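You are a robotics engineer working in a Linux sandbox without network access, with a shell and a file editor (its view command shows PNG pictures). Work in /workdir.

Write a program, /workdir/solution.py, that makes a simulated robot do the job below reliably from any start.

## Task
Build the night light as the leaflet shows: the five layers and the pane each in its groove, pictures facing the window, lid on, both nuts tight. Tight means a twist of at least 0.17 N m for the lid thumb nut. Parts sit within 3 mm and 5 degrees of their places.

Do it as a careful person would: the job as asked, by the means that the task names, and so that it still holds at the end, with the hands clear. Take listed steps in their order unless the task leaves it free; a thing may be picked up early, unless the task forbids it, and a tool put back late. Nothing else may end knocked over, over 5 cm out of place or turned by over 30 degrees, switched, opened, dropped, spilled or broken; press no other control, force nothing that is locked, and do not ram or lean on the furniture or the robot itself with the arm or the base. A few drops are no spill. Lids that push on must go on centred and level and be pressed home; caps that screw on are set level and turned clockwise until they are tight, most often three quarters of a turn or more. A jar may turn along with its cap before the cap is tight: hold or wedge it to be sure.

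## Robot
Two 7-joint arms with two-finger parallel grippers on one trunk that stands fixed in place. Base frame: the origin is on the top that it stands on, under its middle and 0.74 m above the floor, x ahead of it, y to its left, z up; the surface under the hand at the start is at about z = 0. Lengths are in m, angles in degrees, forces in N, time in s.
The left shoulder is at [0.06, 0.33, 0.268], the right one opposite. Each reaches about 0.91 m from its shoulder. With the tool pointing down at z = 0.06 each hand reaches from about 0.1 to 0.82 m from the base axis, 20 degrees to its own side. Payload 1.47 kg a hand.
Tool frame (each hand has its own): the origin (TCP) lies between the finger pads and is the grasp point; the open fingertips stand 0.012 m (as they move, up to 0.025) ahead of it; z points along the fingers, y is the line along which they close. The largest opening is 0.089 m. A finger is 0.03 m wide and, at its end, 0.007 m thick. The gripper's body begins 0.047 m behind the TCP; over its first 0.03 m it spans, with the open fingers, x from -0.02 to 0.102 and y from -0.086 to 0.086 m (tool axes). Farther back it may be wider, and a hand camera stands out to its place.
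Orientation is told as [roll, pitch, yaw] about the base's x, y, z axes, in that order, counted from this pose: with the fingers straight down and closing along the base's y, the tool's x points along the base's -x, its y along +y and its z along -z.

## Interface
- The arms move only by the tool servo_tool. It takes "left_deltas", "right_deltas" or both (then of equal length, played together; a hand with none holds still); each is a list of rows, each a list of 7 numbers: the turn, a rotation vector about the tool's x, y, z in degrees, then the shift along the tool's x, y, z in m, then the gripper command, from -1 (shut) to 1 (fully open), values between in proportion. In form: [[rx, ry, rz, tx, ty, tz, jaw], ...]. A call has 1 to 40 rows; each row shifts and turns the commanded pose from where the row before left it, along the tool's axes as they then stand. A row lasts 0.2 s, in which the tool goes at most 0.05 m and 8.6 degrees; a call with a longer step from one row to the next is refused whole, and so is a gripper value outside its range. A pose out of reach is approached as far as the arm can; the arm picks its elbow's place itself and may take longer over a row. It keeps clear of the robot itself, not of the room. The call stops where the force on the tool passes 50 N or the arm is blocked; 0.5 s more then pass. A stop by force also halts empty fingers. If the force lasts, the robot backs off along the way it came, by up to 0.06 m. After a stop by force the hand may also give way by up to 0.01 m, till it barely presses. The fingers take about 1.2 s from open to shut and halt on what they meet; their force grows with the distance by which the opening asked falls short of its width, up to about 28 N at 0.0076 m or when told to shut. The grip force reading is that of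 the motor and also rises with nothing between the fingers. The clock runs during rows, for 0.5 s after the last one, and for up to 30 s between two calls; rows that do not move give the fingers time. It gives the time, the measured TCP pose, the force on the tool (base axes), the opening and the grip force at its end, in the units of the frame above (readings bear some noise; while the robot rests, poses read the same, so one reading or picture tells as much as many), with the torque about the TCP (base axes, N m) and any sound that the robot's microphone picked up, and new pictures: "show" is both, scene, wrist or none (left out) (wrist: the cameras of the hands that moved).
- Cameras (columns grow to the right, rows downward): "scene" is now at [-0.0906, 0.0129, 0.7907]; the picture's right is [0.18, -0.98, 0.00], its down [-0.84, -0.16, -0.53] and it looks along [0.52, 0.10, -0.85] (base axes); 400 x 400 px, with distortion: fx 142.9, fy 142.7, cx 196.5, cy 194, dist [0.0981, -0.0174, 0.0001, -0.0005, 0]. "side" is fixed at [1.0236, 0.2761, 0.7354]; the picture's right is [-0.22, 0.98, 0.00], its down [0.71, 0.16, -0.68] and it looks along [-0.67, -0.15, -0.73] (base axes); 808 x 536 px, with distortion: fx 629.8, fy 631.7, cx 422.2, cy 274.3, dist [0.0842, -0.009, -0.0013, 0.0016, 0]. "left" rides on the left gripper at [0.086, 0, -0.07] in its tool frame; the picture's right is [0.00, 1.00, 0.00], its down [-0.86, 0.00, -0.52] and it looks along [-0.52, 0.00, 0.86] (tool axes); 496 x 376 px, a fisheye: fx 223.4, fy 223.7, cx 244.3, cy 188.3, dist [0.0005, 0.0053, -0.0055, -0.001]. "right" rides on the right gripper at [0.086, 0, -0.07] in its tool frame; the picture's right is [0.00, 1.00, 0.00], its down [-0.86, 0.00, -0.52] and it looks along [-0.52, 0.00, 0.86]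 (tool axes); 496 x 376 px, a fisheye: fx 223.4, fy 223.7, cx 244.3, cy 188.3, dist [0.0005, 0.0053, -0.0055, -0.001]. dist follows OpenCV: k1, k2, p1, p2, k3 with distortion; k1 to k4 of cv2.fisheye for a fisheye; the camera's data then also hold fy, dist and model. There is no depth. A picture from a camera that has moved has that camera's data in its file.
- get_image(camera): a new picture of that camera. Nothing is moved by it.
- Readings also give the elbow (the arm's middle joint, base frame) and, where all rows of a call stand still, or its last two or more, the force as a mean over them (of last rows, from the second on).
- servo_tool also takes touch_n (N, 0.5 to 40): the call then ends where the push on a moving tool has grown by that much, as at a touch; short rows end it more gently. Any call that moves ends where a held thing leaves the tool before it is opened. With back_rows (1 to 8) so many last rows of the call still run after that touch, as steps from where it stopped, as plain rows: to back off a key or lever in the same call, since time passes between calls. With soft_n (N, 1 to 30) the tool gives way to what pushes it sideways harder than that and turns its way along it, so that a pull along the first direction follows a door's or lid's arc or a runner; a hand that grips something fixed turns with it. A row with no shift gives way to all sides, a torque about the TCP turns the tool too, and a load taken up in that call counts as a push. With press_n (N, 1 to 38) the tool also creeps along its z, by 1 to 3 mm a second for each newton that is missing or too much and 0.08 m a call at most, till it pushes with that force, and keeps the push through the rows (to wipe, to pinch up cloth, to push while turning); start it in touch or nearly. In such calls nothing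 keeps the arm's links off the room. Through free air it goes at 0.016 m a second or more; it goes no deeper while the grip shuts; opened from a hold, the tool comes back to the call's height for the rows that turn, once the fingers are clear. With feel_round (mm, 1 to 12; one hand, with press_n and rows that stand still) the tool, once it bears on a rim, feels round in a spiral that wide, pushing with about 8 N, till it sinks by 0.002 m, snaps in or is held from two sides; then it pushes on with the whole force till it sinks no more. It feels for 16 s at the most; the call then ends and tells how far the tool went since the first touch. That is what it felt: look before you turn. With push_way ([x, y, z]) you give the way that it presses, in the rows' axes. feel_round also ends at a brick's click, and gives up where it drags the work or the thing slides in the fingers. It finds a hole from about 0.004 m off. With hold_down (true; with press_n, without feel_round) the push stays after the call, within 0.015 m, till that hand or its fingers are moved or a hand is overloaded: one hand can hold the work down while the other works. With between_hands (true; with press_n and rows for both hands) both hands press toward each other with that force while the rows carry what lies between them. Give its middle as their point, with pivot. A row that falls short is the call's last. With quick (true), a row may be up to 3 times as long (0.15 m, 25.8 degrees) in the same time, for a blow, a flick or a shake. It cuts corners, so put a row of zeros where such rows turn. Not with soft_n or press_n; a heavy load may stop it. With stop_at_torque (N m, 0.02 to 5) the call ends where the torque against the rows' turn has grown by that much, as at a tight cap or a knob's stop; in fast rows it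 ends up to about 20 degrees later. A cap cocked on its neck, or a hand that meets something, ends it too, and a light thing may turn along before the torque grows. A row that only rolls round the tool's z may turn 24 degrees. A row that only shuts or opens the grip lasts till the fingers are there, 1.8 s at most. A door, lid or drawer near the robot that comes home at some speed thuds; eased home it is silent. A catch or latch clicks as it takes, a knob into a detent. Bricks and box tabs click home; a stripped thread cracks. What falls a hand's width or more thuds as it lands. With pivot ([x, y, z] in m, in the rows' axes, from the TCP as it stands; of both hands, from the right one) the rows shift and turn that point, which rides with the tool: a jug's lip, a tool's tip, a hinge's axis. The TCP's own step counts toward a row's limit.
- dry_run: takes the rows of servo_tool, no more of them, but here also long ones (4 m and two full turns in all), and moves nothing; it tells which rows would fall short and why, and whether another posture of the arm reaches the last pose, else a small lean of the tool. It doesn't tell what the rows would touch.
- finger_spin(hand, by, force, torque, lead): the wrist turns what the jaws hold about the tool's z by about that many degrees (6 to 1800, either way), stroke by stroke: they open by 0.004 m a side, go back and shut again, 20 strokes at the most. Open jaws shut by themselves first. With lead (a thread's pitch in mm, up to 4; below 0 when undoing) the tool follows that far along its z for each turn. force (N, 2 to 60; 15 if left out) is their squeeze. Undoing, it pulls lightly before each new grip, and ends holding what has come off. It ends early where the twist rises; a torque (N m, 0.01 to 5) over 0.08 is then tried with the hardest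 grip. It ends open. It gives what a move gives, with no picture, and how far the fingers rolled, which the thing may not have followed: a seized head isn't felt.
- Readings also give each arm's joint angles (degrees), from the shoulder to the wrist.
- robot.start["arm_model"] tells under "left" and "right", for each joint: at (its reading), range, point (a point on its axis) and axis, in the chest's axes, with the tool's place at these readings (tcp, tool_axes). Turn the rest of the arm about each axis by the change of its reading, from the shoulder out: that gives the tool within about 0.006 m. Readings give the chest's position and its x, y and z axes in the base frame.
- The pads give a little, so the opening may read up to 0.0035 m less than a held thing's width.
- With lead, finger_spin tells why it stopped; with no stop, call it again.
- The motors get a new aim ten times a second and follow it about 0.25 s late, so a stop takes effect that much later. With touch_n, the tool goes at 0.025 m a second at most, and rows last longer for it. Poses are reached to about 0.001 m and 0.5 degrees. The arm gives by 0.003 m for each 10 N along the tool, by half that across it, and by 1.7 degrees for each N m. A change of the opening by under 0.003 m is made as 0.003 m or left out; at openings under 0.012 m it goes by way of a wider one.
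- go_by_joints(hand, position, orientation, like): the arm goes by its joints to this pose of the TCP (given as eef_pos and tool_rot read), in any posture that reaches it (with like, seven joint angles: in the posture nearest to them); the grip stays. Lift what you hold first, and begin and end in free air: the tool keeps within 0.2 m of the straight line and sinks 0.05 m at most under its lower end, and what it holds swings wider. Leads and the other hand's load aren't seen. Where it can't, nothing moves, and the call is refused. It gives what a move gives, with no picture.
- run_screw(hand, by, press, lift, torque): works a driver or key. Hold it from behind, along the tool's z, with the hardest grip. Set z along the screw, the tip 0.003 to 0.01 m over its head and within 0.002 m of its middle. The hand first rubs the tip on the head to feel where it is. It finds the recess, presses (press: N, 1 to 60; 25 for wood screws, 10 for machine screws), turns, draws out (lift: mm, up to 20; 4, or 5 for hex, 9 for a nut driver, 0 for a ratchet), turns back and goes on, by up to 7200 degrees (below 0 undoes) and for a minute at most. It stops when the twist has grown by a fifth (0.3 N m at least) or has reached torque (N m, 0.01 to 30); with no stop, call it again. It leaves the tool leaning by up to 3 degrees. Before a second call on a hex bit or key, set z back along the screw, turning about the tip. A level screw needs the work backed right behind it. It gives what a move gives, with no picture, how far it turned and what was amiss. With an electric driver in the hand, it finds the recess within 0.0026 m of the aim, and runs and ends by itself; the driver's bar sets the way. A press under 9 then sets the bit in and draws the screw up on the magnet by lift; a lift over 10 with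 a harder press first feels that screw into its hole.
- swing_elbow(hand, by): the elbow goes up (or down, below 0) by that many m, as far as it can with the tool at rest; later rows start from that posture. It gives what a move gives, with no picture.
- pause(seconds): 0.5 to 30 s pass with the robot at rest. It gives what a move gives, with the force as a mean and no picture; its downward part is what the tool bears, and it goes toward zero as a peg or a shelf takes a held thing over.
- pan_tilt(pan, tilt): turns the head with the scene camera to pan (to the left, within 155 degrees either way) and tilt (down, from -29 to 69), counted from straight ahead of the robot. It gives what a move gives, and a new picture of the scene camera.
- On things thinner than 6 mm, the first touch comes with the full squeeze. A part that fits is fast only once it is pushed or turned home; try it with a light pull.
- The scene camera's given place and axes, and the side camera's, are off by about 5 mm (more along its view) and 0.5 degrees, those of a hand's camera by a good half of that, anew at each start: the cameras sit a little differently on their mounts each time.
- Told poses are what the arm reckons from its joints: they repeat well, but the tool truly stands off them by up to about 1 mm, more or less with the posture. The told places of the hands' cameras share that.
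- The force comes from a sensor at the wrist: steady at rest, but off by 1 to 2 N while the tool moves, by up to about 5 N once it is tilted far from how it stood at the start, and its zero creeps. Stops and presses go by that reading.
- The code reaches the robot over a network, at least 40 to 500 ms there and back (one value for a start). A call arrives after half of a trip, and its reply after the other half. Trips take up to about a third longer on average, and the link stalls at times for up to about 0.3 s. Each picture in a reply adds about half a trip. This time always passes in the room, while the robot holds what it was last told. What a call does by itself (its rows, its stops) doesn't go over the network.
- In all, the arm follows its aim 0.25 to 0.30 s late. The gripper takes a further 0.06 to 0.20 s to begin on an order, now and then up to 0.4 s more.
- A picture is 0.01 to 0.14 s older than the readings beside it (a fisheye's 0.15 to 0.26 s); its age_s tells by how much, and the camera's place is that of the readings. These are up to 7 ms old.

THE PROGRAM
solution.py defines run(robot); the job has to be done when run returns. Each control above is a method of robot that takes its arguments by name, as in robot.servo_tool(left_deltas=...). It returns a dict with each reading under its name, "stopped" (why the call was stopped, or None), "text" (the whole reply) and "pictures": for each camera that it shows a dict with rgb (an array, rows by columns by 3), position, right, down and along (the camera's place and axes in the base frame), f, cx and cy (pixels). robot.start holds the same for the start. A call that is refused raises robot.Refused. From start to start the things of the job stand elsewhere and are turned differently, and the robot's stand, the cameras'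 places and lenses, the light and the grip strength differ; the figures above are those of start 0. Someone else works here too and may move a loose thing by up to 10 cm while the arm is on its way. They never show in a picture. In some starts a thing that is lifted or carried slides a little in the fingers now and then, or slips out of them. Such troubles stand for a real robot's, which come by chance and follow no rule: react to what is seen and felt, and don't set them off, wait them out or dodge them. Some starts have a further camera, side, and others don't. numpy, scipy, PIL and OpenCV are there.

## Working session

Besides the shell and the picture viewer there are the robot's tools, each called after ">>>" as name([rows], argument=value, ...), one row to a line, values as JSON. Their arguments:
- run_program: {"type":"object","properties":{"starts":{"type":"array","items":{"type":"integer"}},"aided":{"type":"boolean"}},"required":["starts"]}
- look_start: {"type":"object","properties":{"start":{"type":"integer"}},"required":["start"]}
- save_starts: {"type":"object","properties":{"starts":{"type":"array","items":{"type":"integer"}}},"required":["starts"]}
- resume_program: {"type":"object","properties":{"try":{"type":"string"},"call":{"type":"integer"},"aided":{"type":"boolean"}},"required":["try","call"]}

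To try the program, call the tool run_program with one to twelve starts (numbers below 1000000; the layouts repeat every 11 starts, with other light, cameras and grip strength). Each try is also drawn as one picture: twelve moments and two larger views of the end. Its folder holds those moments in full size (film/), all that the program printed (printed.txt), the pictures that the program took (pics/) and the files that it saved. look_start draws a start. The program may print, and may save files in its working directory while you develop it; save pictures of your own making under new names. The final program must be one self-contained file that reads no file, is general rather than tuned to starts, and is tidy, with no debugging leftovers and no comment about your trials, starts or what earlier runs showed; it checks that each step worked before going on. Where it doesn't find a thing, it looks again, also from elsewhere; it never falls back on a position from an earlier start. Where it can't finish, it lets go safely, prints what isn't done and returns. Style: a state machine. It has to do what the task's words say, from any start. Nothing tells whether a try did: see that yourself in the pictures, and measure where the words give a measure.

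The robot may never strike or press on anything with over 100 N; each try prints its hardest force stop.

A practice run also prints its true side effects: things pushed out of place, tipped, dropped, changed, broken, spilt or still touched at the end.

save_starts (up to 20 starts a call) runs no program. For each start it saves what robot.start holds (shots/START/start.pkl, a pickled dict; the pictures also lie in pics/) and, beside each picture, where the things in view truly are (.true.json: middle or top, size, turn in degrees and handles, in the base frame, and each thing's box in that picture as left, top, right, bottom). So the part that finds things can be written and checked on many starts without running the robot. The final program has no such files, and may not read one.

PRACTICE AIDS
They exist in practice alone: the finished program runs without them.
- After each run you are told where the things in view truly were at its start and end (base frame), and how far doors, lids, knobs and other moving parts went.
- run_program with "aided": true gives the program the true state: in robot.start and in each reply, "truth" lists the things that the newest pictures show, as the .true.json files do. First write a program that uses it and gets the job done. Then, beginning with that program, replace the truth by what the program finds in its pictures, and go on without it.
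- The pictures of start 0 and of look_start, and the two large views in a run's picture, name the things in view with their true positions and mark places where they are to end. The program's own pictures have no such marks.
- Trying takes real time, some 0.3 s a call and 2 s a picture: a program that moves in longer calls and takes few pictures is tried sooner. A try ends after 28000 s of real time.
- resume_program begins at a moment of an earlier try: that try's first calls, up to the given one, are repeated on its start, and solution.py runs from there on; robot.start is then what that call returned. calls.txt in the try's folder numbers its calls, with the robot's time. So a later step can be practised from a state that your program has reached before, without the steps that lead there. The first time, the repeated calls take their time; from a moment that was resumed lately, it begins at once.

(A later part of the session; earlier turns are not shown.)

```bash
cd /workdir; cat src/f_steps.py
```

```text
# ---------------------------------------------------------------------------------------- steps

class State(Enum):
    FIND = auto()
    RIGHT = auto()
    POSTPONE = auto()
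    PICK = auto()
    REGRIP = auto()
    AIM = auto()
    PLACE = auto()
    RUN_DOWN = auto()
    TIGHTEN = auto()
    CHECK = auto()
    PUT_BACK = auto()
    NEXT = auto()
    FINISH = auto()
    DONE = auto()


# Where a part is set, from where it is reckoned to fit, as one attempt after another misses.
OFFSETS = [(0, 0), (0.0012, 0), (-0.0012, 0), (0, 0.0012), (0, -0.0012)]


class Step:
    """Takes one part to its place. A method for each state does its work and returns the next."""
    side = "right"
    carry_height = CLEAR_HEIGHT
    afresh = State.PUT_BACK  # where it goes on when the part has missed its place again and again

    def __init__(self, bench, thing, name):
        self.bench, self.thing, self.name = bench, thing, name
        self.pose = None  # where the part was last seen
        self.fallen = None  # how it lies if it has fallen over
        self.hold = None  # the tool's pose for taking it
        self.grip = None  # its pose in the tool's frame
        self.goal = None  # the tool's pose with the part in its place
        self.misses = 0

    @property
    def arm(self):
        return self.bench.arm

    def sightings(self, height, yaws=HALF_TURN):
        return self.bench.sightings(self.thing, height, self.pose, yaws, [self.bench.case_box()])

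    def take(self, width, load):
        """Goes down to the hold and grasps the part, which the fingers centre between them."""
        arm = self.arm
        if not arm.feel_toward(self.hold, 0.005):
            raise Trouble("the fingers met something on their way down")
        arm.grasp(width, load)
        x, _, z = place_of(inverse(arm.pose) @ self.pose)
        nominal = inverse(self.hold) @ upright(self.pose)
        self.grip = shift(x, 0, z) @ turn(*rotation_between(np.eye(4), nominal))

    def measure_grip(self, view, freedom, slides=((0, 0, 0),)):
        """Corrects the part's pose in the hand from this picture. It may have made one of the slides."""
        thing, guesses = self.thing, [view.tool @ self.grip @ shift(*slide) for slide in slides]
        seen, support = best_fit([view], thing.edges, thing.fine, guesses, freedom, (6, 3, 2, 1.5), doubt=8)
        if support < thing.least_support:
            raise Trouble("it doesn't sit in the hand as it should")
        self.grip = inverse(view.tool) @ seen

    def raised(self, lift):
        return shift(z=lift) @ self.goal

    def line_up(self, lift, points, tolerance):
        """Holds the part this far above its place, with these points of it right over theirs."""
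        self.goal = self.goal @ shift(*OFFSETS[self.misses % len(OFFSETS)])
        self.arm.settle(self.raised(lift), apply(self.grip, points), tolerance)

    def lower(self, lift, near_enough, step):
        """Lowers the part until it is `lift` above its place or rests on something."""
        arm = self.arm
        bottom, limit = (self.raised(height)[2, 3] for height in (lift, near_enough))
        arm.feel_toward(self.raised(lift), step)
        if arm.height > limit:
            arm.ease_down(0.006)
            arm.feel_toward(at_height(arm.pose, bottom), step)
        if arm.height > limit:
            self.misses += 1
            arm.move(at_height(arm.aim, self.carry_height), GENTLE)
            raise Trouble("it didn't go into its place")

    def put_back(self):
        """Sets the part down where it was taken from."""
        arm = self.arm
        hold = self.pose @ inverse(self.grip)
        arm.travel(at_height(hold, self.carry_height), self.carry_height, 0.02)
        for aside in (0, 0.0015, -0.0015, 0.003, -0.003):
            spot = hold @ shift(y=aside)
            arm.move(shift(z=0.03) @ spot, GENTLE)
            arm.settle(shift(z=0.022) @ spot, [place_of(self.grip)])
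            arm.feel_toward(spot)
            if arm.height < spot[2, 3] + 0.009:
                break
        arm.open(arm.width + 0.02)
        return State.FIND


class PlateStep(Step):
    side = "left"
    carry_height = 0.25
    afresh = State.REGRIP
    HOLD_HEIGHT = 0.007  # of the TCP over the top edge
    LOAD = ((-0.075, -0.003, 0.004), (0.075, 0.003, 0.11))
    IN_HAND = (0.5, 1, 0, 0.5, 0, 0.5)  # its freedom between the fingers
    FEET = [(-PLATE_LENGTH / 2, 0, -PLATE_HEIGHT), (PLATE_LENGTH / 2, 0, -PLATE_HEIGHT)]

    def __init__(self, bench, groove):
        super().__init__(bench, PLATES[groove], PLATES[groove].name)
        self.seat = shift(0, (groove - 2.5) * GROOVE_PITCH, GROOVE_TOP)
        self.middle = None  # where its middle is expected if it falls
        self.survey = []  # pictures of it as it has fallen
        self.turning_place = None  # where to lay it over while it is held by its foot

    @staticmethod
    def viewpoint(pose):
        """The tool pose that has the camera in the plate's plane."""
        return overhead(place_of(pose), 180 + wrap(yaw_of(pose), 180), pose[2, 3] + 0.085, 0.04)

    def find_front(self, sky):
        """The sky's pose with +y toward the side that shows the moon."""
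        xs, zs = np.meshgrid(np.linspace(-0.06, 0.06, 80), np.linspace(-0.06, -0.01, 20))
        face = np.dstack([xs, 0 * xs, zs])
        counts = []
        for side in (1, -1):
            self.arm.travel(self.viewpoint(sky @ shift(y=side * 0.06)))
            yellow = chroma(50)(self.arm.look().colours(apply(sky, face)))
            counts.append(np.sum(yellow > np.median(yellow) + 40))
        return sky if counts[0] >= counts[1] else sky @ turn(z=180)

    def hold_over(self, top, height=HOLD_HEIGHT):
        return down(apply(top, (0, 0, height)), yaw_of(self.viewpoint(top)))

    def find(self):
        """A plate that has fallen back into its slot may lean a little. It is then taken above the
        slot as before, so that the fingers right it."""
        bench = self.bench
        bench.use(self.side).open(0.024)
        if self.middle is not None and self.has_fallen_over():
            return State.RIGHT
        pose = bench.locate(self.thing, self.sightings(RACKED_TOP), self.viewpoint)
        if bench.plates_front is None:
            bench.plates_front = self.find_front(upright(pose))
        pose = turned_like(pose, bench.plates_front)
        lean = 0 if self.middle is None else (inverse(self.pose) @ pose)[1, 3]
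        self.pose = pose @ shift(y=-lean) if abs(lean) < 0.009 else pose
        return State.PICK

    def has_fallen_over(self):
        arm = self.arm
        arm.travel(self.viewpoint(self.pose))
        self.survey = [arm.look()]
        if self.thing.find(self.survey[0], self.pose, 0.01, [-2, 0, 2]) is not None:
            return False
        x, y, _ = place_of(self.middle)
        for aside in (0.08, -0.08):
            arm.travel(overhead((x, max(y + aside, LEAFLET_SIDE.high[1] + 0.04)), 180, 0.2, 0.04))
            self.survey.append(arm.look())
        self.fallen = self.thing.find_fallen(self.survey, self.middle)
        return self.fallen is not None and (tilt_of(self.fallen) > 8 or self.fallen[2, 3] > RACKED_TOP + 0.008)

    def right(self):
        """One move toward having a fallen plate in the hand. One that lies is drawn out over the
        rack's left end, where a finger can get under it."""
        self.middle = level(apply(self.fallen, (0, 0, -PLATE_HEIGHT / 2)), wrap(heading_of(self.fallen), 180))
        if self.fallen[2, 3] > RACKED_TOP - 0.019:
            return self.take_leaning()
        end, neighbour = self.rack_end()
        top, foot = apply(inverse(end) @ self.fallen, [(0, 0, 0), (0, 0, -PLATE_HEIGHT)])
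        inner, outer = sorted((top, foot), key=lambda edge: edge[1])
        x, y, _ = (top + foot) / 2
        if inner[1] > 0 or outer[1] < -RACK_LENGTH:
            raise Hopeless("it lies flat on the table")
        if neighbour > (inner[1] - 0.02 if inner[2] > 0.025 else y):
            return State.POSTPONE
        if outer[1] < -0.012:
            return self.drag(end @ shift(*outer + 0.19 * (inner - outer)), -x, -outer[1])
        if outer[1] < 0.016 or abs(outer[2] - inner[2]) > 0.005:
            overhang = max(0.025, neighbour + 0.006 + PLATE_HEIGHT)
            return self.drag(end @ shift(*inner + 0.19 * (outer - inner)), -x, overhang - outer[1])
        self.turning_place = end @ shift(y=-0.009) if outer is foot else None
        return self.scoop(at_height(self.middle, RACK_HEIGHT) @ shift(y=-PLATE_HEIGHT / 2))

    def rack_end(self):
        """The pose of the rack's left end, and the y from there of the nearest standing plate."""
        guesses = [search(view, RACK.outline, RACK.coarse, level((*self.pose[:2, 3], RACK_HEIGHT)),
                          MOVED_BY, SMALL_TURNS) for view in self.survey]
        rack, support = best_fit(self.survey, RACK.edges, RACK.fine, guesses, RACK.freedom, (5, 3, 2, 1.5))
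        if support < RACK.least_support:
            raise Trouble("the rack isn't to be seen")
        standing = [plate.find(view, at_height(rack, RACKED_TOP), MOVED_BY, [-2, 0, 2])
                    for plate in self.bench.racked if plate is not self.thing for view in self.survey]
        end = rack @ shift(y=RACK_LENGTH / 2)
        return end, max(((inverse(end) @ pose)[1, 3] for pose in standing if pose is not None), default=-1)

    def take_leaning(self):
        """Pinched to the neighbour that it leans on, it comes upright. As it stands higher than that
        one, it can then be taken alone."""
        arm = self.arm
        top = level(apply(self.fallen, (0, 0, -0.006)), heading_of(self.fallen))
        hold = self.hold_over(at_height(top, self.fallen[2, 3]), 0.01)
        arm.open(0.034)
        arm.travel(shift(z=0.04) @ hold)
        if not arm.feel_toward(hold):
            raise Trouble("the fingers met something on their way down")
        arm.open(0.0)
        if arm.width > 1.5 * PLATE_THICKNESS:
            arm.move(shift(z=0.009) @ hold, SLOW)
            arm.open(arm.width + 0.004)
            arm.open(0.024)
            arm.move(at_height(hold, RACKED_TOP + 0.002 + fingertip(0.0)), SLOW)
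        arm.grasp(PLATE_THICKNESS, self.LOAD)
        arm.move(shift(z=0.03) @ arm.aim, GENTLE)
        return State.REGRIP

    def drag(self, spot, x, y):
        """Presses on the plate at this level pose, and draws it along that pose's x and y."""
        arm = self.arm
        press = spot @ shift(z=fingertip(0.0)) @ turn(z=270) @ TOOL_DOWN
        way = shift(*spot[:3, :3] @ (x, y, 0))
        arm.open(0.0)
        arm.travel(shift(z=0.035) @ press)
        arm.feel_toward(shift(z=-0.004) @ press)
        arm.play([arm.row()] * 10 + arm.rows(arm.aim, way @ arm.aim, 0.005), press_n=4)
        arm.aim, self.middle = arm.pose, way @ self.middle
        arm.move(shift(z=0.03) @ arm.aim, GENTLE)
        return State.FIND

    def scoop(self, hinge):
        """Pinches the edge that stands out, and swings the plate up about the opposite one."""
        def hold(degrees):
            edge = hinge @ turn(x=degrees) @ shift(y=PLATE_HEIGHT) @ turn(x=-degrees)
            return edge @ turn(x=-40) @ turn(z=180) @ TOOL_DOWN @ shift(0, 0.015, 0.009 - fingertip(0.03))

        arm = self.arm
        arm.open(0.03)
        arm.travel(shift(0, 0.018, 0.04) @ hold(0))
        if not (arm.feel_toward(shift(y=0.018) @ hold(0)) and arm.feel_toward(hold(0))):
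            raise Trouble("the fingers met something on their way under it")
        arm.open(0.0)
        for degrees in range(10, 51, 10):
            arm.move(hold(degrees), 0.005)
        arm.grasp(PLATE_THICKNESS, self.LOAD)
        arm.move(shift(z=0.03) @ arm.aim, GENTLE)
        return State.REGRIP

    def regrip(self):
        """Stands the plate on the rack beside its slot, which sets it upright, and takes it anew.
        One that is held by its foot is laid over instead, with its top toward the rack's end."""
        arm = self.arm
        inward = math.copysign(0.011, (inverse(self.pose) @ self.bench.plates_front)[1, 3])
        foot = at_height(self.pose @ shift(y=inward) if self.turning_place is None else self.turning_place,
                         RACK_HEIGHT)
        top = foot @ shift(z=PLATE_HEIGHT)
        hold, self.middle = self.hold_over(top), foot @ shift(z=PLATE_HEIGHT / 2)
        arm.travel(shift(z=0.03) @ hold, self.carry_height, 0.02)
        arm.feel_toward(shift(z=-0.01) @ hold)
        if self.turning_place is not None:
            self.turning_place, self.middle = None, foot @ shift(y=-PLATE_HEIGHT / 2)
            arm.open(0.02)
            for lean in range(0, 41, 10):
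                arm.move(self.hold_over(foot @ turn(x=lean) @ shift(z=PLATE_HEIGHT) @ turn(x=-lean), 0.013), 0.005)
            return State.FIND
        arm.open(0.008)
        arm.move(hold, SLOW)
        arm.grasp(PLATE_THICKNESS, self.LOAD)
        self.grip = inverse(hold) @ top
        self.measure_grip(arm.look(), self.IN_HAND, [(x / 1000, 0, 0) for x in (0, 3, -3, 6, -6, 9, -9)])
        arm.move(at_height(hold, self.carry_height), GENTLE)
        return State.AIM

    def pick(self):
        arm = self.arm
        self.hold, self.middle = self.hold_over(self.pose), self.pose @ shift(z=-PLATE_HEIGHT / 2)
        arm.travel(shift(z=0.03) @ self.hold)
        arm.settle(shift(z=0.024) @ self.hold, [(-0.07, 0, 0.1), (0.07, 0, 0.1)], 0.0006)
        self.take(PLATE_THICKNESS, self.LOAD)
        arm.move(at_height(self.hold, self.carry_height), GENTLE)
        return State.AIM

    def aim(self):
        bench, arm = self.bench, self.arm
        for _ in range(4):
            self.goal = bench.case @ self.seat @ inverse(self.grip)
            arm.travel(at_height(self.goal, self.carry_height), self.carry_height, 0.02)
            if bench.sight_case(arm.look()):
                break
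        self.goal = bench.case @ self.seat @ inverse(self.grip)
        arm.move(self.raised(PLATE_HEIGHT + 0.018), GENTLE)
        view = arm.look()
        if not bench.sight_case(view):
            raise Trouble("the case has moved")
        self.measure_grip(view, self.IN_HAND, [(0, 0, z) for z in (0, -0.007, -0.014)])
        self.goal = bench.case @ self.seat @ inverse(self.grip)
        self.line_up(PLATE_HEIGHT + 0.011, self.FEET, 0.0005)
        return State.PLACE

    def place(self):
        """The fingers can't follow the plate all the way; it drops the last bit in its groove."""
        self.lower(0.012, PLATE_HEIGHT / 2, 0.005)
        self.arm.open(0.008)
        return State.CHECK

    def check(self):
        bench = self.bench
        arm = bench.use(self.side)
        arm.travel(self.viewpoint(bench.case @ self.seat), step=0.02)
        view = arm.look()
        bench.sight_case(view)
        seat = bench.case @ self.seat
        seen = self.thing.refine([view], seat, (1e3, 1e3, 10, 0, 0, 1e3), (5, 3, 2, 1.5))
        if seen is None or distance(seen, seat) > 0.005:
            raise Missing("it isn't home in its groove")
        bench.racked.remove(self.thing)
        return State.NEXT


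class LidStep(Step):
    carry_height = 0.2
    HOLD_HEIGHT = LAMP_TOP + 0.005
    LOAD = ((-0.092, -0.06, 0.02), (0.092, 0.06, 0.036))
    HOLES = [(-STUD_OFFSET, 0, 0), (STUD_OFFSET, 0, 0)]

    def __init__(self, bench):
        super().__init__(bench, LID, "lid")

    def hold_for(self, pose):
        """A reachable tool pose at the lamp box that keeps the camera off the case, or None."""
        on_case = pose[2, 3] > CASE_HEIGHT / 2
        for half in (0, 180):
            hold = down(apply(pose, (0, 0, self.HOLD_HEIGHT)), wrap(yaw_of(pose), 180) + half)
            if (on_case or self.bench.clears_case(hold)) and self.arm.reaches(hold):
                return hold
        return None

    def viewpoint(self, pose):
        self.hold = self.hold_for(pose)
        if self.hold is None:
            return None
        return overhead(place_of(pose), yaw_of(self.hold), max(CLEAR_HEIGHT, pose[2, 3] + 0.1), 0.03)

    def find(self):
        self.bench.use(self.side).open(0.06)
        self.pose = self.bench.locate(LID, self.sightings(LID_REST), self.viewpoint)
        return State.PICK

    def pick(self):
        arm = self.arm
        arm.travel(shift(z=0.04) @ self.hold)
        seen = LID.find(arm.look(), self.pose, 0.01, np.arange(-4, 5, 2))
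        if seen is None:
            raise Trouble("it isn't where it was")
        self.pose = seen
        self.hold = down(apply(seen, (0, 0, self.HOLD_HEIGHT)), yaw_of(turned_like(seen, self.hold)))
        self.take(LAMP_WIDTH, self.LOAD)
        arm.move(aloft(self.hold, self.carry_height), GENTLE)
        return State.AIM

    def goal_now(self):
        """The tool's pose with the lid on the case and the camera at the far end."""
        seat = at_height(self.bench.case, CASE_HEIGHT)
        goals = (pose @ inverse(self.grip) for pose in (seat, seat @ turn(z=180)))
        return max(goals, key=lambda goal: goal[0, 0])

    def aim(self):
        """The lid hides the case, so it is first held back far enough for one end to show."""
        bench, arm = self.bench, self.arm
        for _ in range(4):
            arm.travel(at_height(self.goal_now(), 0.24) @ shift(-0.035), self.carry_height, 0.02)
            if bench.sight_case(arm.look()):
                break
        self.goal = self.goal_now()
        arm.move(self.raised(0.04), GENTLE)
        self.measure_grip(arm.look(), (5, 1, 5, 0.3, 0.3, 0.5))
        self.goal = self.goal_now()
        self.line_up(0.028, self.HOLES, 0.0004)
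        return State.PLACE

    def place(self):
        self.lower(-0.006, 0.014, SLOW)
        self.arm.open(0.05)
        return State.CHECK

    def check(self):
        bench = self.bench
        arm = bench.use(self.side)
        seat = at_height(bench.case, CASE_HEIGHT)
        arm.travel(overhead(place_of(seat), yaw_of(self.goal_now()), 0.21, 0.07), self.carry_height, 0.02)
        self.pose = LID.find(arm.look(), seat, MOVED_BY, SMALL_TURNS)
        if self.pose is None or abs(self.pose[2, 3] - CASE_HEIGHT) > 0.003 or distance(self.pose, seat) > 0.006:
            raise Missing("it doesn't lie flat on the case")
        bench.case, bench.lid_on = at_height(self.pose, 0.0), True
        return State.NEXT


class NutStep(Step):
    HOLD_HEIGHT, TURN_HEIGHT = 0.0135, 0.0145  # of the TCP over its top
    LOAD = ((-0.013, -0.013, 0.012), (0.013, 0.013, 0.032))
    THREAD_START, SEATED = 0.137, 0.133  # heights of its top
    STROKE_HEIGHT = 0.021  # meets a nut on its side and misses an upright one, on the board or the table
    PITCH = 1.0  # mm
    SNUG, TIGHT, AIMED_AT = 0.1, 0.17, 0.2  # twists in N m

    def __init__(self, bench, end, name):
        super().__init__(bench, NUT, name)
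        self.end = end
        self.twists = []  # the highest of each go at tightening

    def viewpoint(self, pose):
        """Also chooses a reachable hold that keeps the camera off the case."""
        for yaw in self.arm.sign * np.array([0, 90, 45, 135, 180, -135, -90, -45]):
            self.hold = down(apply(pose, (0, 0, self.HOLD_HEIGHT)), yaw)
            goal = overhead(place_of(pose), yaw, CLEAR_HEIGHT)
            if self.bench.clears_case(self.hold) and self.arm.reaches(goal, aloft(self.hold, CLEAR_HEIGHT), self.hold):
                return goal
        return None

    def find(self):
        bench, height = self.bench, BOARD_TOP + NUT_HEIGHT
        bench.use(self.side).open(0.05)
        try:
            self.pose = bench.locate(NUT, self.sightings(height, [0]), self.viewpoint, [0])
            return State.PICK
        except OutOfReach:
            sightings = bench.sightings(TIPPED_NUT, height, self.pose, hidden=[bench.case_box()])
            self.fallen = bench.locate(TIPPED_NUT, sightings, self.viewpoint)
            return State.RIGHT

    def right(self):
        self.pose = level((*self.fallen[:2, 3], BOARD_TOP + NUT_HEIGHT))
        if tilt_of(self.fallen) > 135:
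            self.turn_onto_side()
        else:
            self.tip_onto_collar()
        return State.FIND

    def first_within_reach(self, paths):
        for path in paths:
            if all(map(self.bench.clears_case, path)) and self.arm.reaches(*path):
                return path
        raise OutOfReach(f"the {self.arm.side} hand has no room to right it")

    def tip_onto_collar(self):
        """Strokes over it along its axis with the shut fingers."""
        arm = self.arm
        line = level((*self.fallen[:2, 3], self.STROKE_HEIGHT + fingertip(0.0)), heading_of(self.fallen @ turn(y=90)))
        above, start, end = self.first_within_reach(
            [line @ level((x, 0, z), yaw) @ TOOL_DOWN for x, z in ((-0.023, 0.02), (-0.023, 0), (0.023, 0))]
            for yaw in (90, 270, 0, 180))
        arm.open(0.0)
        arm.travel(above)
        if arm.feel_toward(start):
            arm.feel_toward(end, 0.005)
        arm.move(shift(z=0.02) @ arm.aim)

    def turn_onto_side(self):
        """Takes it with the hand leaning one way, and sets it down on the free table to the left of
        the case with the hand leaning the other way."""
        def path(middle, yaw, pitch):
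            hold = down(middle, yaw) @ turn(y=pitch) @ shift(-0.008, 0, -0.0205)
            return shift(z=0.03) @ hold, hold

        arm = self.arm
        middle = apply(self.fallen, (0, 0, -NUT_HEAD / 2))
        free = place_of(self.bench.case) + (0, 0.17, NUT_DIAMETER / 2)
        over, rest = self.first_within_reach([path(free, 90, 55)])
        above, hold = self.first_within_reach(path(middle, yaw, -25) for yaw in (225, 270, 180, 0, 135, 45))
        arm.travel(above)
        arm.feel_toward(hold)
        arm.grasp(NUT_DIAMETER, None)
        arm.travel(over, step=0.02)
        arm.feel_toward(rest)
        arm.open(0.05)
        arm.move(over)
        self.pose = at_height(shift(*free), self.pose[2, 3])

    def pick(self):
        """A hole that shows above the head is that of the collar: the nut is upside down."""
        arm = self.arm
        arm.travel(shift(z=0.035) @ self.hold)
        view = arm.look()
        seen = NUT.refine([self.bench.close_view, view], self.pose, ANY_PLACE, (10, 5, 2, 1.5))
        if seen is None:
            raise Trouble("it isn't where it was")
        hole, _ = best_fit([view], NUT_HOLE, green, [seen, seen @ shift(z=NUT_HEIGHT - NUT_HEAD)],
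                           HEIGHT_ONLY, (2, 1.5))
        if distance(hole, seen) > 0.002:
            self.fallen = seen @ shift(z=-NUT_HEAD) @ turn(x=180)
            return State.RIGHT
        self.pose = seen
        self.hold = down(apply(seen, (0, 0, self.HOLD_HEIGHT)), yaw_of(self.hold))
        arm.settle(shift(z=0.015) @ self.hold, [(0, 0, 0.02)])
        self.take(NUT_DIAMETER, self.LOAD)
        arm.move(shift(z=0.04) @ self.hold, GENTLE)
        arm.move(aloft(self.hold, CLEAR_HEIGHT), GENTLE)
        return State.AIM

    def stud(self, height=STUD_TOP):
        return self.bench.case @ shift(self.end * STUD_OFFSET, 0, height)

    def look_at_stud(self):
        """A picture from right above the stud, with the fingers over the lid."""
        for _ in range(4):
            yaw = yaw_of(self.bench.case) + (180 if self.end > 0 else 0)
            self.arm.travel(overhead(place_of(self.stud()), yaw, 0.185), step=0.02)
            view = self.arm.look()
            if self.bench.sight_case(view):
                return view
        raise Trouble("the case doesn't keep still")

    def aim(self):
        arm = self.arm
        view = self.look_at_stud()
        stud = STUD.find(view, self.stud(), 0.003, [0])
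        if stud is None:
            raise Trouble("its stud isn't to be seen")
        seen, _ = fit([view], NUT_HOLE, green, view.tool @ self.grip, HEIGHT_ONLY, (6, 3, 1.5))
        self.grip = inverse(view.tool) @ seen
        tool = down((*stud[:2, 3], self.THREAD_START), yaw_of(view.tool))
        self.goal = tool @ shift(*-place_of(self.grip))
        arm.travel(self.raised(0.02), step=0.02)
        self.line_up(0.013, [(0, 0, -NUT_HEIGHT)], 0.0003)
        return State.PLACE

    def place(self):
        self.lower(-0.004, 0.005, 0.002)
        self.pose = at_height(upright(self.goal @ self.grip), self.THREAD_START)
        self.arm.open(0.034)
        return State.RUN_DOWN

    def run_down(self):
        arm = self.arm
        self.hold = down(apply(self.pose, (0, 0, self.TURN_HEIGHT)), yaw_of(arm.pose))
        if distance(arm.pose, self.hold) > 0.01:
            arm.travel(shift(z=0.015) @ self.hold)
        if not arm.feel_toward(self.hold):
            raise Trouble("the fingers met something on their way down")
        if not any(arm.spin(900, self.SNUG, self.PITCH) for _ in range(3)):
            raise Trouble("it doesn't run down its thread")
        return State.TIGHTEN

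    def tighten(self):
        """Turns it in small steps with the hardest grip, one step past the twist aimed at.
        The twist is the mean of three readings."""
        arm = self.arm
        arm.move(at_height(arm.pose, self.SEATED + self.TURN_HEIGHT), SLOW)
        zero, readings, twist = arm.twist, [], 0.0
        arm.grasp(NUT_DIAMETER, None)
        for _ in range(10):
            arm.play([arm.row(0, 0, 3, 0, 0, 0)])
            if twist >= self.AIMED_AT:
                break
            readings.append(arm.twist - zero)
            twist = max(twist, sum(readings[-3:]) / 3)
        self.twists.append(twist)
        return State.CHECK

    def check(self):
        """Two pictures tell how high the nut sits."""
        arm = self.bench.use(self.side)
        arm.open(0.04)
        above = self.look_at_stud()
        seen = NUT.find(above, self.stud(self.SEATED), 0.004, [0])
        if seen is None:
            raise Missing("it isn't on its stud")
        arm.move(arm.aim @ shift(0.06), 0.02)
        self.pose, _ = fit([above, arm.look()], NUT.edges, NUT.fine, seen, ANY_PLACE, (10, 5, 2, 1.5))
        if self.twists and distance(self.pose, self.stud(self.SEATED)) > 0.0025:
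            self.twists = []
            raise Trouble("it doesn't sit on the lid")
        if max(self.twists, default=0) < self.AIMED_AT and len(self.twists) < 4:
            return State.RUN_DOWN
        if max(self.twists) < self.TIGHT:
            print(f"The {self.name} may not be tight: the twist only read {max(self.twists):.2f} N m.")
        return State.NEXT
```

```bash
cd /workdir; cat src/g_machine.py; cat mk.sh dev/debug.py dev/res.py dev/e24.py dev/lg.py dev/ed.py
```

```text
# -------------------------------------------------------------------------------- state machine

MOST_TROUBLES, MOST_RIGHTINGS = 8, 14  # for one part


class Machine:
    def __init__(self, robot):
        self.robot = robot
        self.bench = Bench(robot)
        self.steps = [PlateStep(self.bench, groove) for groove in range(len(PLATES))]
        self.steps += [LidStep(self.bench), NutStep(self.bench, 1, "first nut"),
                       NutStep(self.bench, -1, "second nut")]
        self.troubles = self.rightings = 0

    def run(self):
        state = State.FIND
        while state is not State.DONE:
            self.rightings += state is State.RIGHT
            try:
                state = self.handler(state)()
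            except (Trouble, self.robot.Refused) as trouble:
                state = self.recover(state, trouble)
            if state is State.FIND and (self.troubles > MOST_TROUBLES or self.rightings > MOST_RIGHTINGS):
                state = State.FINISH

    def handler(self, state):
        owner = self if state in (State.POSTPONE, State.NEXT, State.FINISH) else self.steps[0]
        return getattr(owner, state.name.lower())

    def recover(self, state, trouble):
        """The state to go on from after this trouble."""
        if state is State.FINISH:
            return State.DONE
        step, arm = self.steps[0], self.bench.arm
        print(f"{step.name}, {state.name}: {trouble}")
        self.troubles += 1
        if isinstance(trouble, OutOfReach):
            step.side = OTHER[step.side]
        if isinstance(trouble, CaseLost):
            arm.mount = None
        holding = arm is not None and arm.load is not None
        if isinstance(trouble, Hopeless) or self.troubles > MOST_TROUBLES + 3 * holding:
            return State.FINISH
        if not holding:
            lost = isinstance(trouble, Missing) or state.value < State.AIM.value or state is State.PUT_BACK
            return State.FIND if lost else State.CHECK
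        if state in (State.RIGHT, State.REGRIP):
            return step.afresh
        if isinstance(trouble, (OutOfReach, CaseLost)) or self.troubles > MOST_TROUBLES or state is State.PUT_BACK:
            return State.PUT_BACK
        return State.AIM if self.troubles % 3 else step.afresh

    def postpone(self):
        """A fallen plate has to wait until the others are out of its way."""
        print(f"Other plates are in the way of the fallen {self.steps[0].name}, so they go in first.")
        self.steps.insert(len(self.bench.racked) - 1, self.steps.pop(0))
        return State.FIND

    def next(self):
        self.steps.pop(0)
        self.troubles = self.rightings = 0
        return State.FIND if self.steps else State.FINISH

    def finish(self):
        if self.steps:
            print("Not done:", ", ".join(step.name for step in self.steps))
        if self.bench.arm is not None:
            self.bench.arm.park()
        return State.DONE


def run(robot):
    Machine(robot).run()
#!/bin/sh
# mk.sh [extra dev files]: builds solution.py
cd /workdir; cat src/*.py "$@" > solution.py; python -c "import solution"


# ==== DEBUG (development only) ====
import pickle as _pk, time as _tm, traceback as _tb
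np.set_printoptions(precision=2, suppress=True, linewidth=200)
_LOG = open('log.txt', 'w'); _N = [0]; _T = {}; _NOW = [0.0, 0]; _KEEP = True; _SKIP = 0
def _log(*a): print('%6.1f #%d' % tuple(_NOW), *a, file=_LOG, flush=True)
def _p(T):
    if T is None: return 'None'
    return '%s y%.1f r%s' % (np.round(T[:3, 3] * 1000, 1), yaw_of(T), np.round(np.degrees(np.arcsin(T[2, :2])), 1))
def _truth(tr):
    for i, t in enumerate(tr or []):
        if 'centre' not in t: continue
        v = (tuple(t['centre']), t.get('yaw'), t.get('tilt'))
        if 'nut' in t['name']:
            v = (v[0], v[2])
            if v not in _T and not 0.14 < v[0][2]: _T[v] = 1; _log('      TRUTH nut', *v)
        elif _T.get(t['name']) != v:
            if t['name'] not in _T or 'layer' not in t['name'] and 'pane' not in t['name'] or abs(_T[t['name']][0][2] - v[0][2]) > 0.0005 or v[2] != _T[t['name']][2] or abs(v[0][2]-0.062)>0.002: _log('      TRUTH', t['name'], *v)
            _T[t['name']] = v
class _Robot:
    def __init__(s, r): s._r = r; s.start = r.start; s.Refused = r.Refused; s.reply = r.start; _truth(r.start.get('truth'))
    def __getattr__(s, n):
        def call(**k):
            _NOW[1] += 1; r = getattr(s._r, n)(**k); _NOW[0] = r.get('time_s', _NOW[0]); s.reply = r
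            if r.get('stopped') or n == 'finger_spin':
                h = k.get('hand') or ('left' if 'left_deltas' in k else 'right')
                _log('    stop', r[h + '_eef_pos'], r[h + '_tool_rot'], 'F', r[h + '_force'], r[h + '_torque'], 'w', r[h + '_grip_width'], 'J7', r[h + '_joint angles'][6], r['text'].split('head pan')[1][20:].strip().replace('\n', ' | ')[:170])
                if n == 'finger_spin': _log('      yaws', [(t['name'][-4:], t['yaw']) for t in r.get('truth', []) if 'nut' in t['name'] and t['centre'][2] > 0.1 or 'case' in t['name']])
            for h in ('left', 'right'):
                if k.get(h + '_deltas', [[0]*7])[0][2] == 3: _log('    turn', r[h + '_torque'][2], r[h + '_force'], r[h + '_grip_width'], r[h + '_eef_pos'][2], [t['yaw'] for t in r.get('truth', []) if 'nut' in t['name'] and t['centre'][2] > 0.1 or 'case' in t['name']])
                if n == 'servo_tool' and h + '_deltas' in k and 'short' in r['text']: _log('    short', r[h + '_eef_pos'], r[h + '_tool_rot'], r[h + '_joint angles'], r['text'].split('head pan')[1][20:].strip().replace('\n', ' | ')[:250])
            _truth(r.get('truth')); return r
        return call
def _wrap(cls, name, after):
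    f = getattr(cls, name) if cls else globals()[name]
    def g(*a, **k):
        r = f(*a, **k); after(r, *a, **k); return r
    setattr(cls, name, g) if cls else globals().__setitem__(name, g)
def _saw(v, arm):
    _N[0] += 1; v.n = _N[0]; d = dict(arm.robot.reply['pictures'][arm.side])
    d.update(p=arm.pose[:3, 3], R=arm.pose[:3, :3], w=arm.width, truth=arm.robot.reply.get('truth'), mount=arm.mount, load=arm.load)
    if _KEEP: _pk.dump(d, open('v%03d.pkl' % _N[0], 'wb'))
    _log('  look', _N[0], arm.side, _p(arm.pose))
_wrap(Arm, 'look', _saw)
_NAMES = {id(t.edges): t.name for t in [CASE, LID, STUD, NUT, RACK, *PLATES]}; _NAMES[id(NUT_HOLE)] = 'hole'
_wrap(None, 'fit', lambda r, V, E, *a, **k: id(E) in _NAMES and _log('    fit', _NAMES.get(id(E), '?'), [v.n for v in V], _p(r[0]), 'sup %.2f' % r[1], a[4] if len(a) > 4 else ''))
_wrap(Arm, 'settle', lambda r, arm, goal, pts, *a: _log('    settled', np.round((apply(arm.pose, pts) - apply(goal, pts))[:, :2].ravel() * 1000, 1), _p(arm.pose)))
_wrap(Arm, 'feel_toward', lambda r, arm, goal, *a, **k: _log('    felt', r, _p(arm.pose), 'goal z %.1f' % (1000 * goal[2, 3])))
_wrap(Arm, 'open', lambda r, arm, w: _log('    jaws', w, arm.width, 'T', arm.twist))
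for _n in ('take', 'measure_grip'): _wrap(Step, _n, lambda r, s, *a, **k: _log('    grip', np.round(place_of(s.grip) * 1000, 2), np.round(wrap(Rotation.from_matrix((TOOL_DOWN @ s.grip)[:3, :3]).as_euler('xyz', degrees=True), 180), 2)))
_wrap(Arm, 'park', lambda r, arm: _log('  parked', _p(arm.pose), arm.robot.reply[arm.side + '_joint angles'], arm.robot.reply[arm.side + '_elbow']))
_wrap(Plate, 'find_fallen', lambda r, p, V, mid: _log('  FALLEN', None if r is None else (np.round(apply(r, (0, 0, -PLATE_HEIGHT / 2)) * 1000, 1), 'tilt %.0f head %.0f top' % (tilt_of(r), heading_of(r)), np.round(place_of(r) * 1000))))
_wrap(PlateStep, 'rack_end', lambda r, s: _log('  END', _p(r[0]), 'neighbour %.3f' % r[1]))
_wrap(PlateStep, 'drag', lambda r, s, spot, x, y: _log('  DRAGGED', _p(spot), '%.3f %.3f' % (x, y)))
_h = Machine.handler
def _handler(s, state):
    _log(s.steps[0].name if s.steps else '', state.name); return _h(s, state)
Machine.handler = _handler
_wrap(Machine, 'recover', lambda r, s, state, t: _log('TROUBLE', t, '->', r.name))
def run(robot):
    m = Machine(_Robot(robot)); del m.steps[:_SKIP]; m.bench.lid_on = _SKIP > 6
    m.run(); _log('END cpu %.0f' % _tm.process_time())
def _tell(r, tag, arm, *names):
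    print(tag, 'w %.1f' % (arm.width * 1000), np.round(place_of(arm.pose) * 1000), 'F', r.reply.get(arm.side + '_force'), [(t['name'][:6], t['centre'], t['yaw'], t['tilt']) for t in r.reply['truth'] if any(n in t['name'] for n in names)])
"""res.py RUN CALL extra.py : builds solution.py = src + debug + a restore() of the machine's state from RUN's log + extra"""
import re,sys,subprocess
run,call=sys.argv[1],int(sys.argv[2]); L=[]
def lines(run):
    try: return [l for l in open('/workdir/runs/%s/log.txt'%run) if re.match(r'\s*\S+ #\d+ ',l)]
    except FileNotFoundError: return []
L=[l for l in lines(run) if int(re.search(r'#(\d+)',l).group(1))<=call]
num=lambda s:[float(x) for x in s.split()]
mounts={}; side='left'; case=None; hold=None; step=0; state=None; lid=False; pose=None
for l in L:
    m=re.search(r'look \d+ (\w+)',l)
    if m: side=m.group(1)
    m=re.search(r'fit (case|lid) \[([\d, ]+)\] \[([^\]]*)\] y(\S+) r.*sup (\S+) (?:\[([^\]]*)\])?',l)
    if m:
        p=num(m.group(3))
        if m.group(6): mounts[side]=num(m.group(6))
        if float(m.group(5))>0.6 and (m.group(1)=='case' or p[2]>100): case=(p[0]/1000,p[1]/1000,float(m.group(4)))
    if re.search(r'#\d+ \S.* NEXT',l): step+=1; hold=None
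    m=re.search(r'#\d+ \S.* (PICK|FIND|AIM)$',l.strip())
    if m: state=m.group(1)
    m=re.search(r'felt True \[([^\]]*)\] y(\S+)',l)
    if m and state=='PICK' and hold is None: hold=[x/1000 for x in num(m.group(1))]+[float(m.group(2))]
    m=re.search(r'fit sky layer \[\d+\] \[[^\]]*\] y(\S+)',l)
src=f'''
def restore(robot):
    r = _Robot(robot); m = Machine(r); b = m.bench; del m.steps[:{step}]; b.lid_on = {step>6}
    for side, mount in {mounts}.items(): b.arms[side].mount = np.array(mount)
    b.case = level(({case[0]}, {case[1]}, 0), {case[2]}); b.plates_front = shift(0.66, 0.135, 0.103); s = m.steps[0]
    b.arm = b.arms[s.side]; b.arm.opening = b.arm.width
    hold = {hold}
    s.hold = down(hold[:3], hold[3]); s.pose = s.home = turned_like(level(apply(s.hold, (0, 0, s.HOLD_HEIGHT)), hold[3]), b.plates_front)
    s.middle = s.pose @ shift(z=-PLATE_HEIGHT / 2); del b.racked[:{step}]
    if {step} > 6: s.pose = level(apply(s.hold, (0, 0, s.HOLD_HEIGHT)))
    return r, m, b, s, b.arm
'''
open('/tmp/restore.py','w').write(src); print(step,mounts,case,hold)
subprocess.run(['/workdir/mk.sh','dev/debug.py','/tmp/restore.py',*sys.argv[3:]])

def run(robot):
    r, m, b, s, arm = restore(robot)
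    n = len(m.steps); nxt = Machine.next
    def stop_after(mm):
        st = nxt(mm); return State.DONE if s not in mm.steps else st
    Machine.next = stop_after
    m.run(); _log('END cpu %.0f' % _tm.process_time())
"""lg.py RUN name [from] : compact log: states, with the last truth of the named thing before each"""
import sys,re,glob
f=sorted(glob.glob('/workdir/runs/%s*/log.txt'%sys.argv[1]))[0]; name=sys.argv[2]; lo=int(sys.argv[3]) if len(sys.argv)>3 else 0; hi=int(sys.argv[4]) if len(sys.argv)>4 else 1e9
last={}; shown={}
for l in open(f):
    m=re.match(r'\s*\S+ #(\d+) (.*)',l)
    if not m: continue
    n,t=int(m.group(1)),m.group(2)
    k=re.search(r'TRUTH .*(%s|rack)[a-z ]*(\(.*)'%name,t)
    if k: last[k.group(1)]=k.group(2)
    if not lo<=n<=hi: continue
    if t[0]!=' ' and (name in t or 'TROUBLE' in t or 'END' in t) or re.match(r'\s*(FALLEN|END|DRAGGED|NUT|short)',t):
        new=' '.join('%s%s'%(k[:4],v) for k,v in last.items() if shown.get(k)!=v); shown=dict(last)
        print('#%d'%n,re.sub(r'array|\s\s+',' ',t.strip())[:120],'|',new)
def sub(f,*pairs):
    f='/workdir/src/'+f if '/' not in f else f
    s=open(f).read()
    for a,b in zip(pairs[::2],pairs[1::2]):
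        assert s.count(a)==1,(s.count(a),a)
        s=s.replace(a,b)
    open(f,'w').write(s)
def span(f,a,b,new):
    f='/workdir/src/'+f if '/' not in f else f
    s=open(f).read(); i=s.index(a); j=s.index(b,i) if b else len(s)
    open(f,'w').write(s[:i]+new+s[j:])
```

```bash
cd /workdir; ls runs | tail -30; sed -n '1,400p' runs/048_start108/log.txt | awk '{n=substr($2,2)+0; if (n>=58 && n<=80) print}' | cut -c1-260
```

```text
029_start101
029_start102
029_start103
029_start104
029_start105
029_start107
029_start108
029_start118
029_start44
030_start118
031_start104
032_start102
033_start103
034_start102
035_start102
036_start104
037_start104
038_start108
039_start49
040_start102
041_start103
042_start108
043_start104
044_start118
045_start49
046_start49
047_start49
048_start108
049_start47
050_start44
 405.2 #58     jaws 0.024 0.024 T 0.01
 410.6 #62   look 12 left [622.1 171.8 185. ] y-180.0 r[0.1 0. ]
 410.6 #62     fit meadow layer [12] [657.7 168.8 102.8] y-0.2 r[0. 0.] sup 0.14 
 412.8 #65   look 13 left [623.2 256.9 197.2] y-180.0 r[0.1 0. ]
 415.2 #68   look 14 left [623.5  97.2 197. ] y-180.0 r[0.1 0. ]
 415.2 #68   FALLEN (array([671.5, 171. ,  17.2]), 'tilt 90 head -1 top', array([671., 121.,  17.]))
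 415.2 #68 meadow layer RIGHT
 415.2 #68     fit rack [12, 13, 14] [669.5 111.1  16. ] y-0.4 r[0. 0.] sup 0.86 
 415.2 #68     fit rack [12, 13, 14] [669.5 111.1  16. ] y-0.4 r[0. 0.] sup 0.86 
 415.2 #68     fit rack [12, 13, 14] [669.5 111.1  16. ] y-0.4 r[0. 0.] sup 0.86 
 415.2 #68   END [670.4 226.1  16. ] y-0.4 r[0. 0.] neighbour -1.000
 426.2 #69     jaws 0.0 0.0 T 0.01
 430.4 #71       TRUTH meadow layer (0.669, 0.164, 0.018) 179.0 90
 433.7 #72     stop [0.6713, 0.14, 0.0403] [0.1, 0.0, -90.5] F [0.0, 0.4, 0.0] [-0.05, -0.01, 0.01] w 0.0 J7 92.9 stopped in row 14 (left hand): the force on the tool changed by as much as was asked; the commanded pose now lies on the row's line, as far along 
 433.7 #72       TRUTH meadow layer (0.659, 0.144, 0.017) 180.0 90
 434.8 #73     stop [0.6711, 0.1402, 0.0403] [0.1, 0.0, -90.5] F [0.1, 0.5, -0.2] [-0.06, 0.01, 0.01] w 0.0 J7 92.9 stopped in row 1 (left hand): the force on the tool changed by as much as was asked; the commanded pose now lies on the row's line, as far along
 434.8 #73       TRUTH meadow layer (0.659, 0.145, 0.018) 180.0 90
 434.8 #73     felt False [671.1 140.2  40.3] y-90.5 r[0.  0.1] goal z 37.6
 438.8 #74       TRUTH meadow layer (0.659, 0.164, 0.017) 180.0 90
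 438.8 #74       TRUTH layer rack (0.67, 0.131, 0.008) 180.0 0
 440.1 #75       TRUTH meadow layer (0.659, 0.167, 0.018) -180.0 90
 440.1 #75   DRAGGED [671.  140.3  17.1] y-0.4 r[0. 0.] -0.002 0.031
 440.1 #75 meadow layer FIND
 441.3 #76     jaws 0.024 0.024 T 0.0
 446.4 #80   look 15 left [622.3 172.2 186. ] y-179.9 r[-0.2 -0.2]
 446.4 #80     fit meadow layer [15] [618.7 187.1 102.8] y-1.5 r[0. 0.] sup 0.14 
```

```bash
cd /workdir; cat dev/t.py; cat dev/e19.py; cat runs/048_start108/calls.txt | sed -n 60,80p | cut -c1-250
```

```text
import sys,glob,pickle,time,os
import numpy as np, cv2
np.set_printoptions(precision=2,suppress=True,linewidth=200)
def build(*parts):
    g={'__name__':'sol'}
    import types; m=types.ModuleType('sol'); sys.modules['sol']=m
    exec(compile(''.join(open(f).read() for f in sorted(glob.glob('/workdir/src/*.py')) if not parts or os.path.basename(f)[0] in parts),'sol','exec'),m.__dict__); return m
def load(S,f,mount=None,extra=()):
    d=pickle.load(open(sorted(glob.glob(f))[0] if '*' in f else f,'rb'))
    T=np.eye(4); T[:3,:3]=d['R']; T[:3,3]=d['p']
    if mount is None: mount=d.get('mount') if d.get('mount') is not None else np.zeros(6)
    if d.get('load') is not None: extra=[S.Box(T,*d['load'])] if extra=='load' else extra
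    v=S.View(d,T,S.gripper_boxes(T,d['w'])+([] if extra=='load' else list(extra)),mount); v.truth=d.get('truth') or []; return v
def truth(S,v,name):
    t=[t for t in v.truth if t['name']==name]
    return S.level(t[0]['centre'],S.wrap(t[0]['yaw'],180)) if t else None
def draw(S,v,thing=None,pose=None,scale=2,reach=1.5,im=None,edges=None):
    if im is None: im=cv2.resize(v.rgb.astype(np.uint8),None,fx=scale,fy=scale,interpolation=cv2.INTER_CUBIC)[...,::-1].copy()
    if thing is not None and pose is not None:
        E=(edges or thing.edges).moved(pose); seen,found,px,_=S.find_edges(v,E,thing.fine,reach); u=v.project(E.point)
        for a,s,f,q in zip(u,seen,found,px):
            if s: cv2.circle(im,tuple(int(x) for x in np.round(((a+.5)*scale-.5)*16)),20,(0,255,0) if f and np.linalg.norm(q-a)<.8 else (0,0,255),-1,cv2.LINE_AA,4)
    return im
def sheet(ims,cols,f='/workdir/v1.png'):
    h=max(i.shape[0] for i in ims); w=max(i.shape[1] for i in ims)
    ims=[cv2.copyMakeBorder(i,0,h-i.shape[0],0,w-i.shape[1],cv2.BORDER_CONSTANT) for i in ims]
    while len(ims)%cols: ims.append(0*ims[0])
    cv2.imwrite(f,np.vstack([np.hstack(ims[i:i+cols]) for i in range(0,len(ims),cols)]))
def crop(im,v,p,r,scale):
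    u=(v.project(p)*scale).astype(int); im=cv2.copyMakeBorder(im,r*scale,r*scale,r*scale,r*scale,cv2.BORDER_CONSTANT); return im[u[1]:u[1]+2*r*scale,u[0]:u[0]+2*r*scale]
NAMES=['sky layer','mountain layer','forest layer','cottage layer','meadow layer','night light pane']
def xyy(S,T): return np.r_[T[:2,3]*1000,S.yaw_of(T)]

def run(robot):
    # simulated drops: every plate is let go once during its lift, until one doesn't fall back into its slot
    r = _Robot(robot); m = Machine(r); rng = np.random.default_rng(int(abs(robot.start['left_joint angles'][0] * 1000 + robot.start['right_joint angles'][0] * 10)))
    first = int(rng.integers(0, 6)); done = set(); move = Arm.move
    class Stop(Exception): pass
    def dropping(arm, goal, step=FAST):
        s = m.steps[0]; k = 9 - len(m.steps)
        if k > 5: raise Stop
        if arm.load is None or k < first or k in done or arm.height > 0.125: return move(arm, goal, step)
        done.add(k); h = rng.uniform(0.02, 0.09); n = int(h / 0.01)
        rows = arm.rows(arm.aim, shift(z=h + 0.03) @ arm.aim, GENTLE)
        for row in rows[n - 1:]: row[6] = 2 * 0.007 / FULL_OPENING - 1
        arm.load = None; arm.opening = 0.007; arm.play(rows); arm.play([arm.row()] * 8); move(arm, at_height(arm.aim, 0.25)); arm.look()
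        t = [t for t in r.reply['truth'] if t['name'].endswith(s.name)]
        t = t and (t[0]['centre'], t[0]['yaw'], t[0]['tilt'])
        print('DROP', s.name, '%.0f' % (h * 1000), t, 'call', _NOW[1])
        if not t or t[2] > 6: raise Stop
        raise Trouble('dropped')
    Arm.move = dropping
    try: m.run()
    except Stop: pass
60 71.5 s servo_tool
61 72.4 s servo_tool
62 72.5 s get_image
63 73.7 s servo_tool
64 73.8 s dry_run
65 74.7 s servo_tool
66 75.7 s servo_tool
67 75.8 s get_image
68 77.0 s servo_tool
69 78.5 s servo_tool
70 80.5 s servo_tool
71 82.0 s servo_tool
72 83.6 s servo_tool
73 85.0 s servo_tool
74 88.5 s servo_tool
75 91.7 s servo_tool
76 92.7 s servo_tool
77 92.8 s get_image
78 94.0 s servo_tool
79 94.9 s servo_tool
80 95.0 s get_image
```

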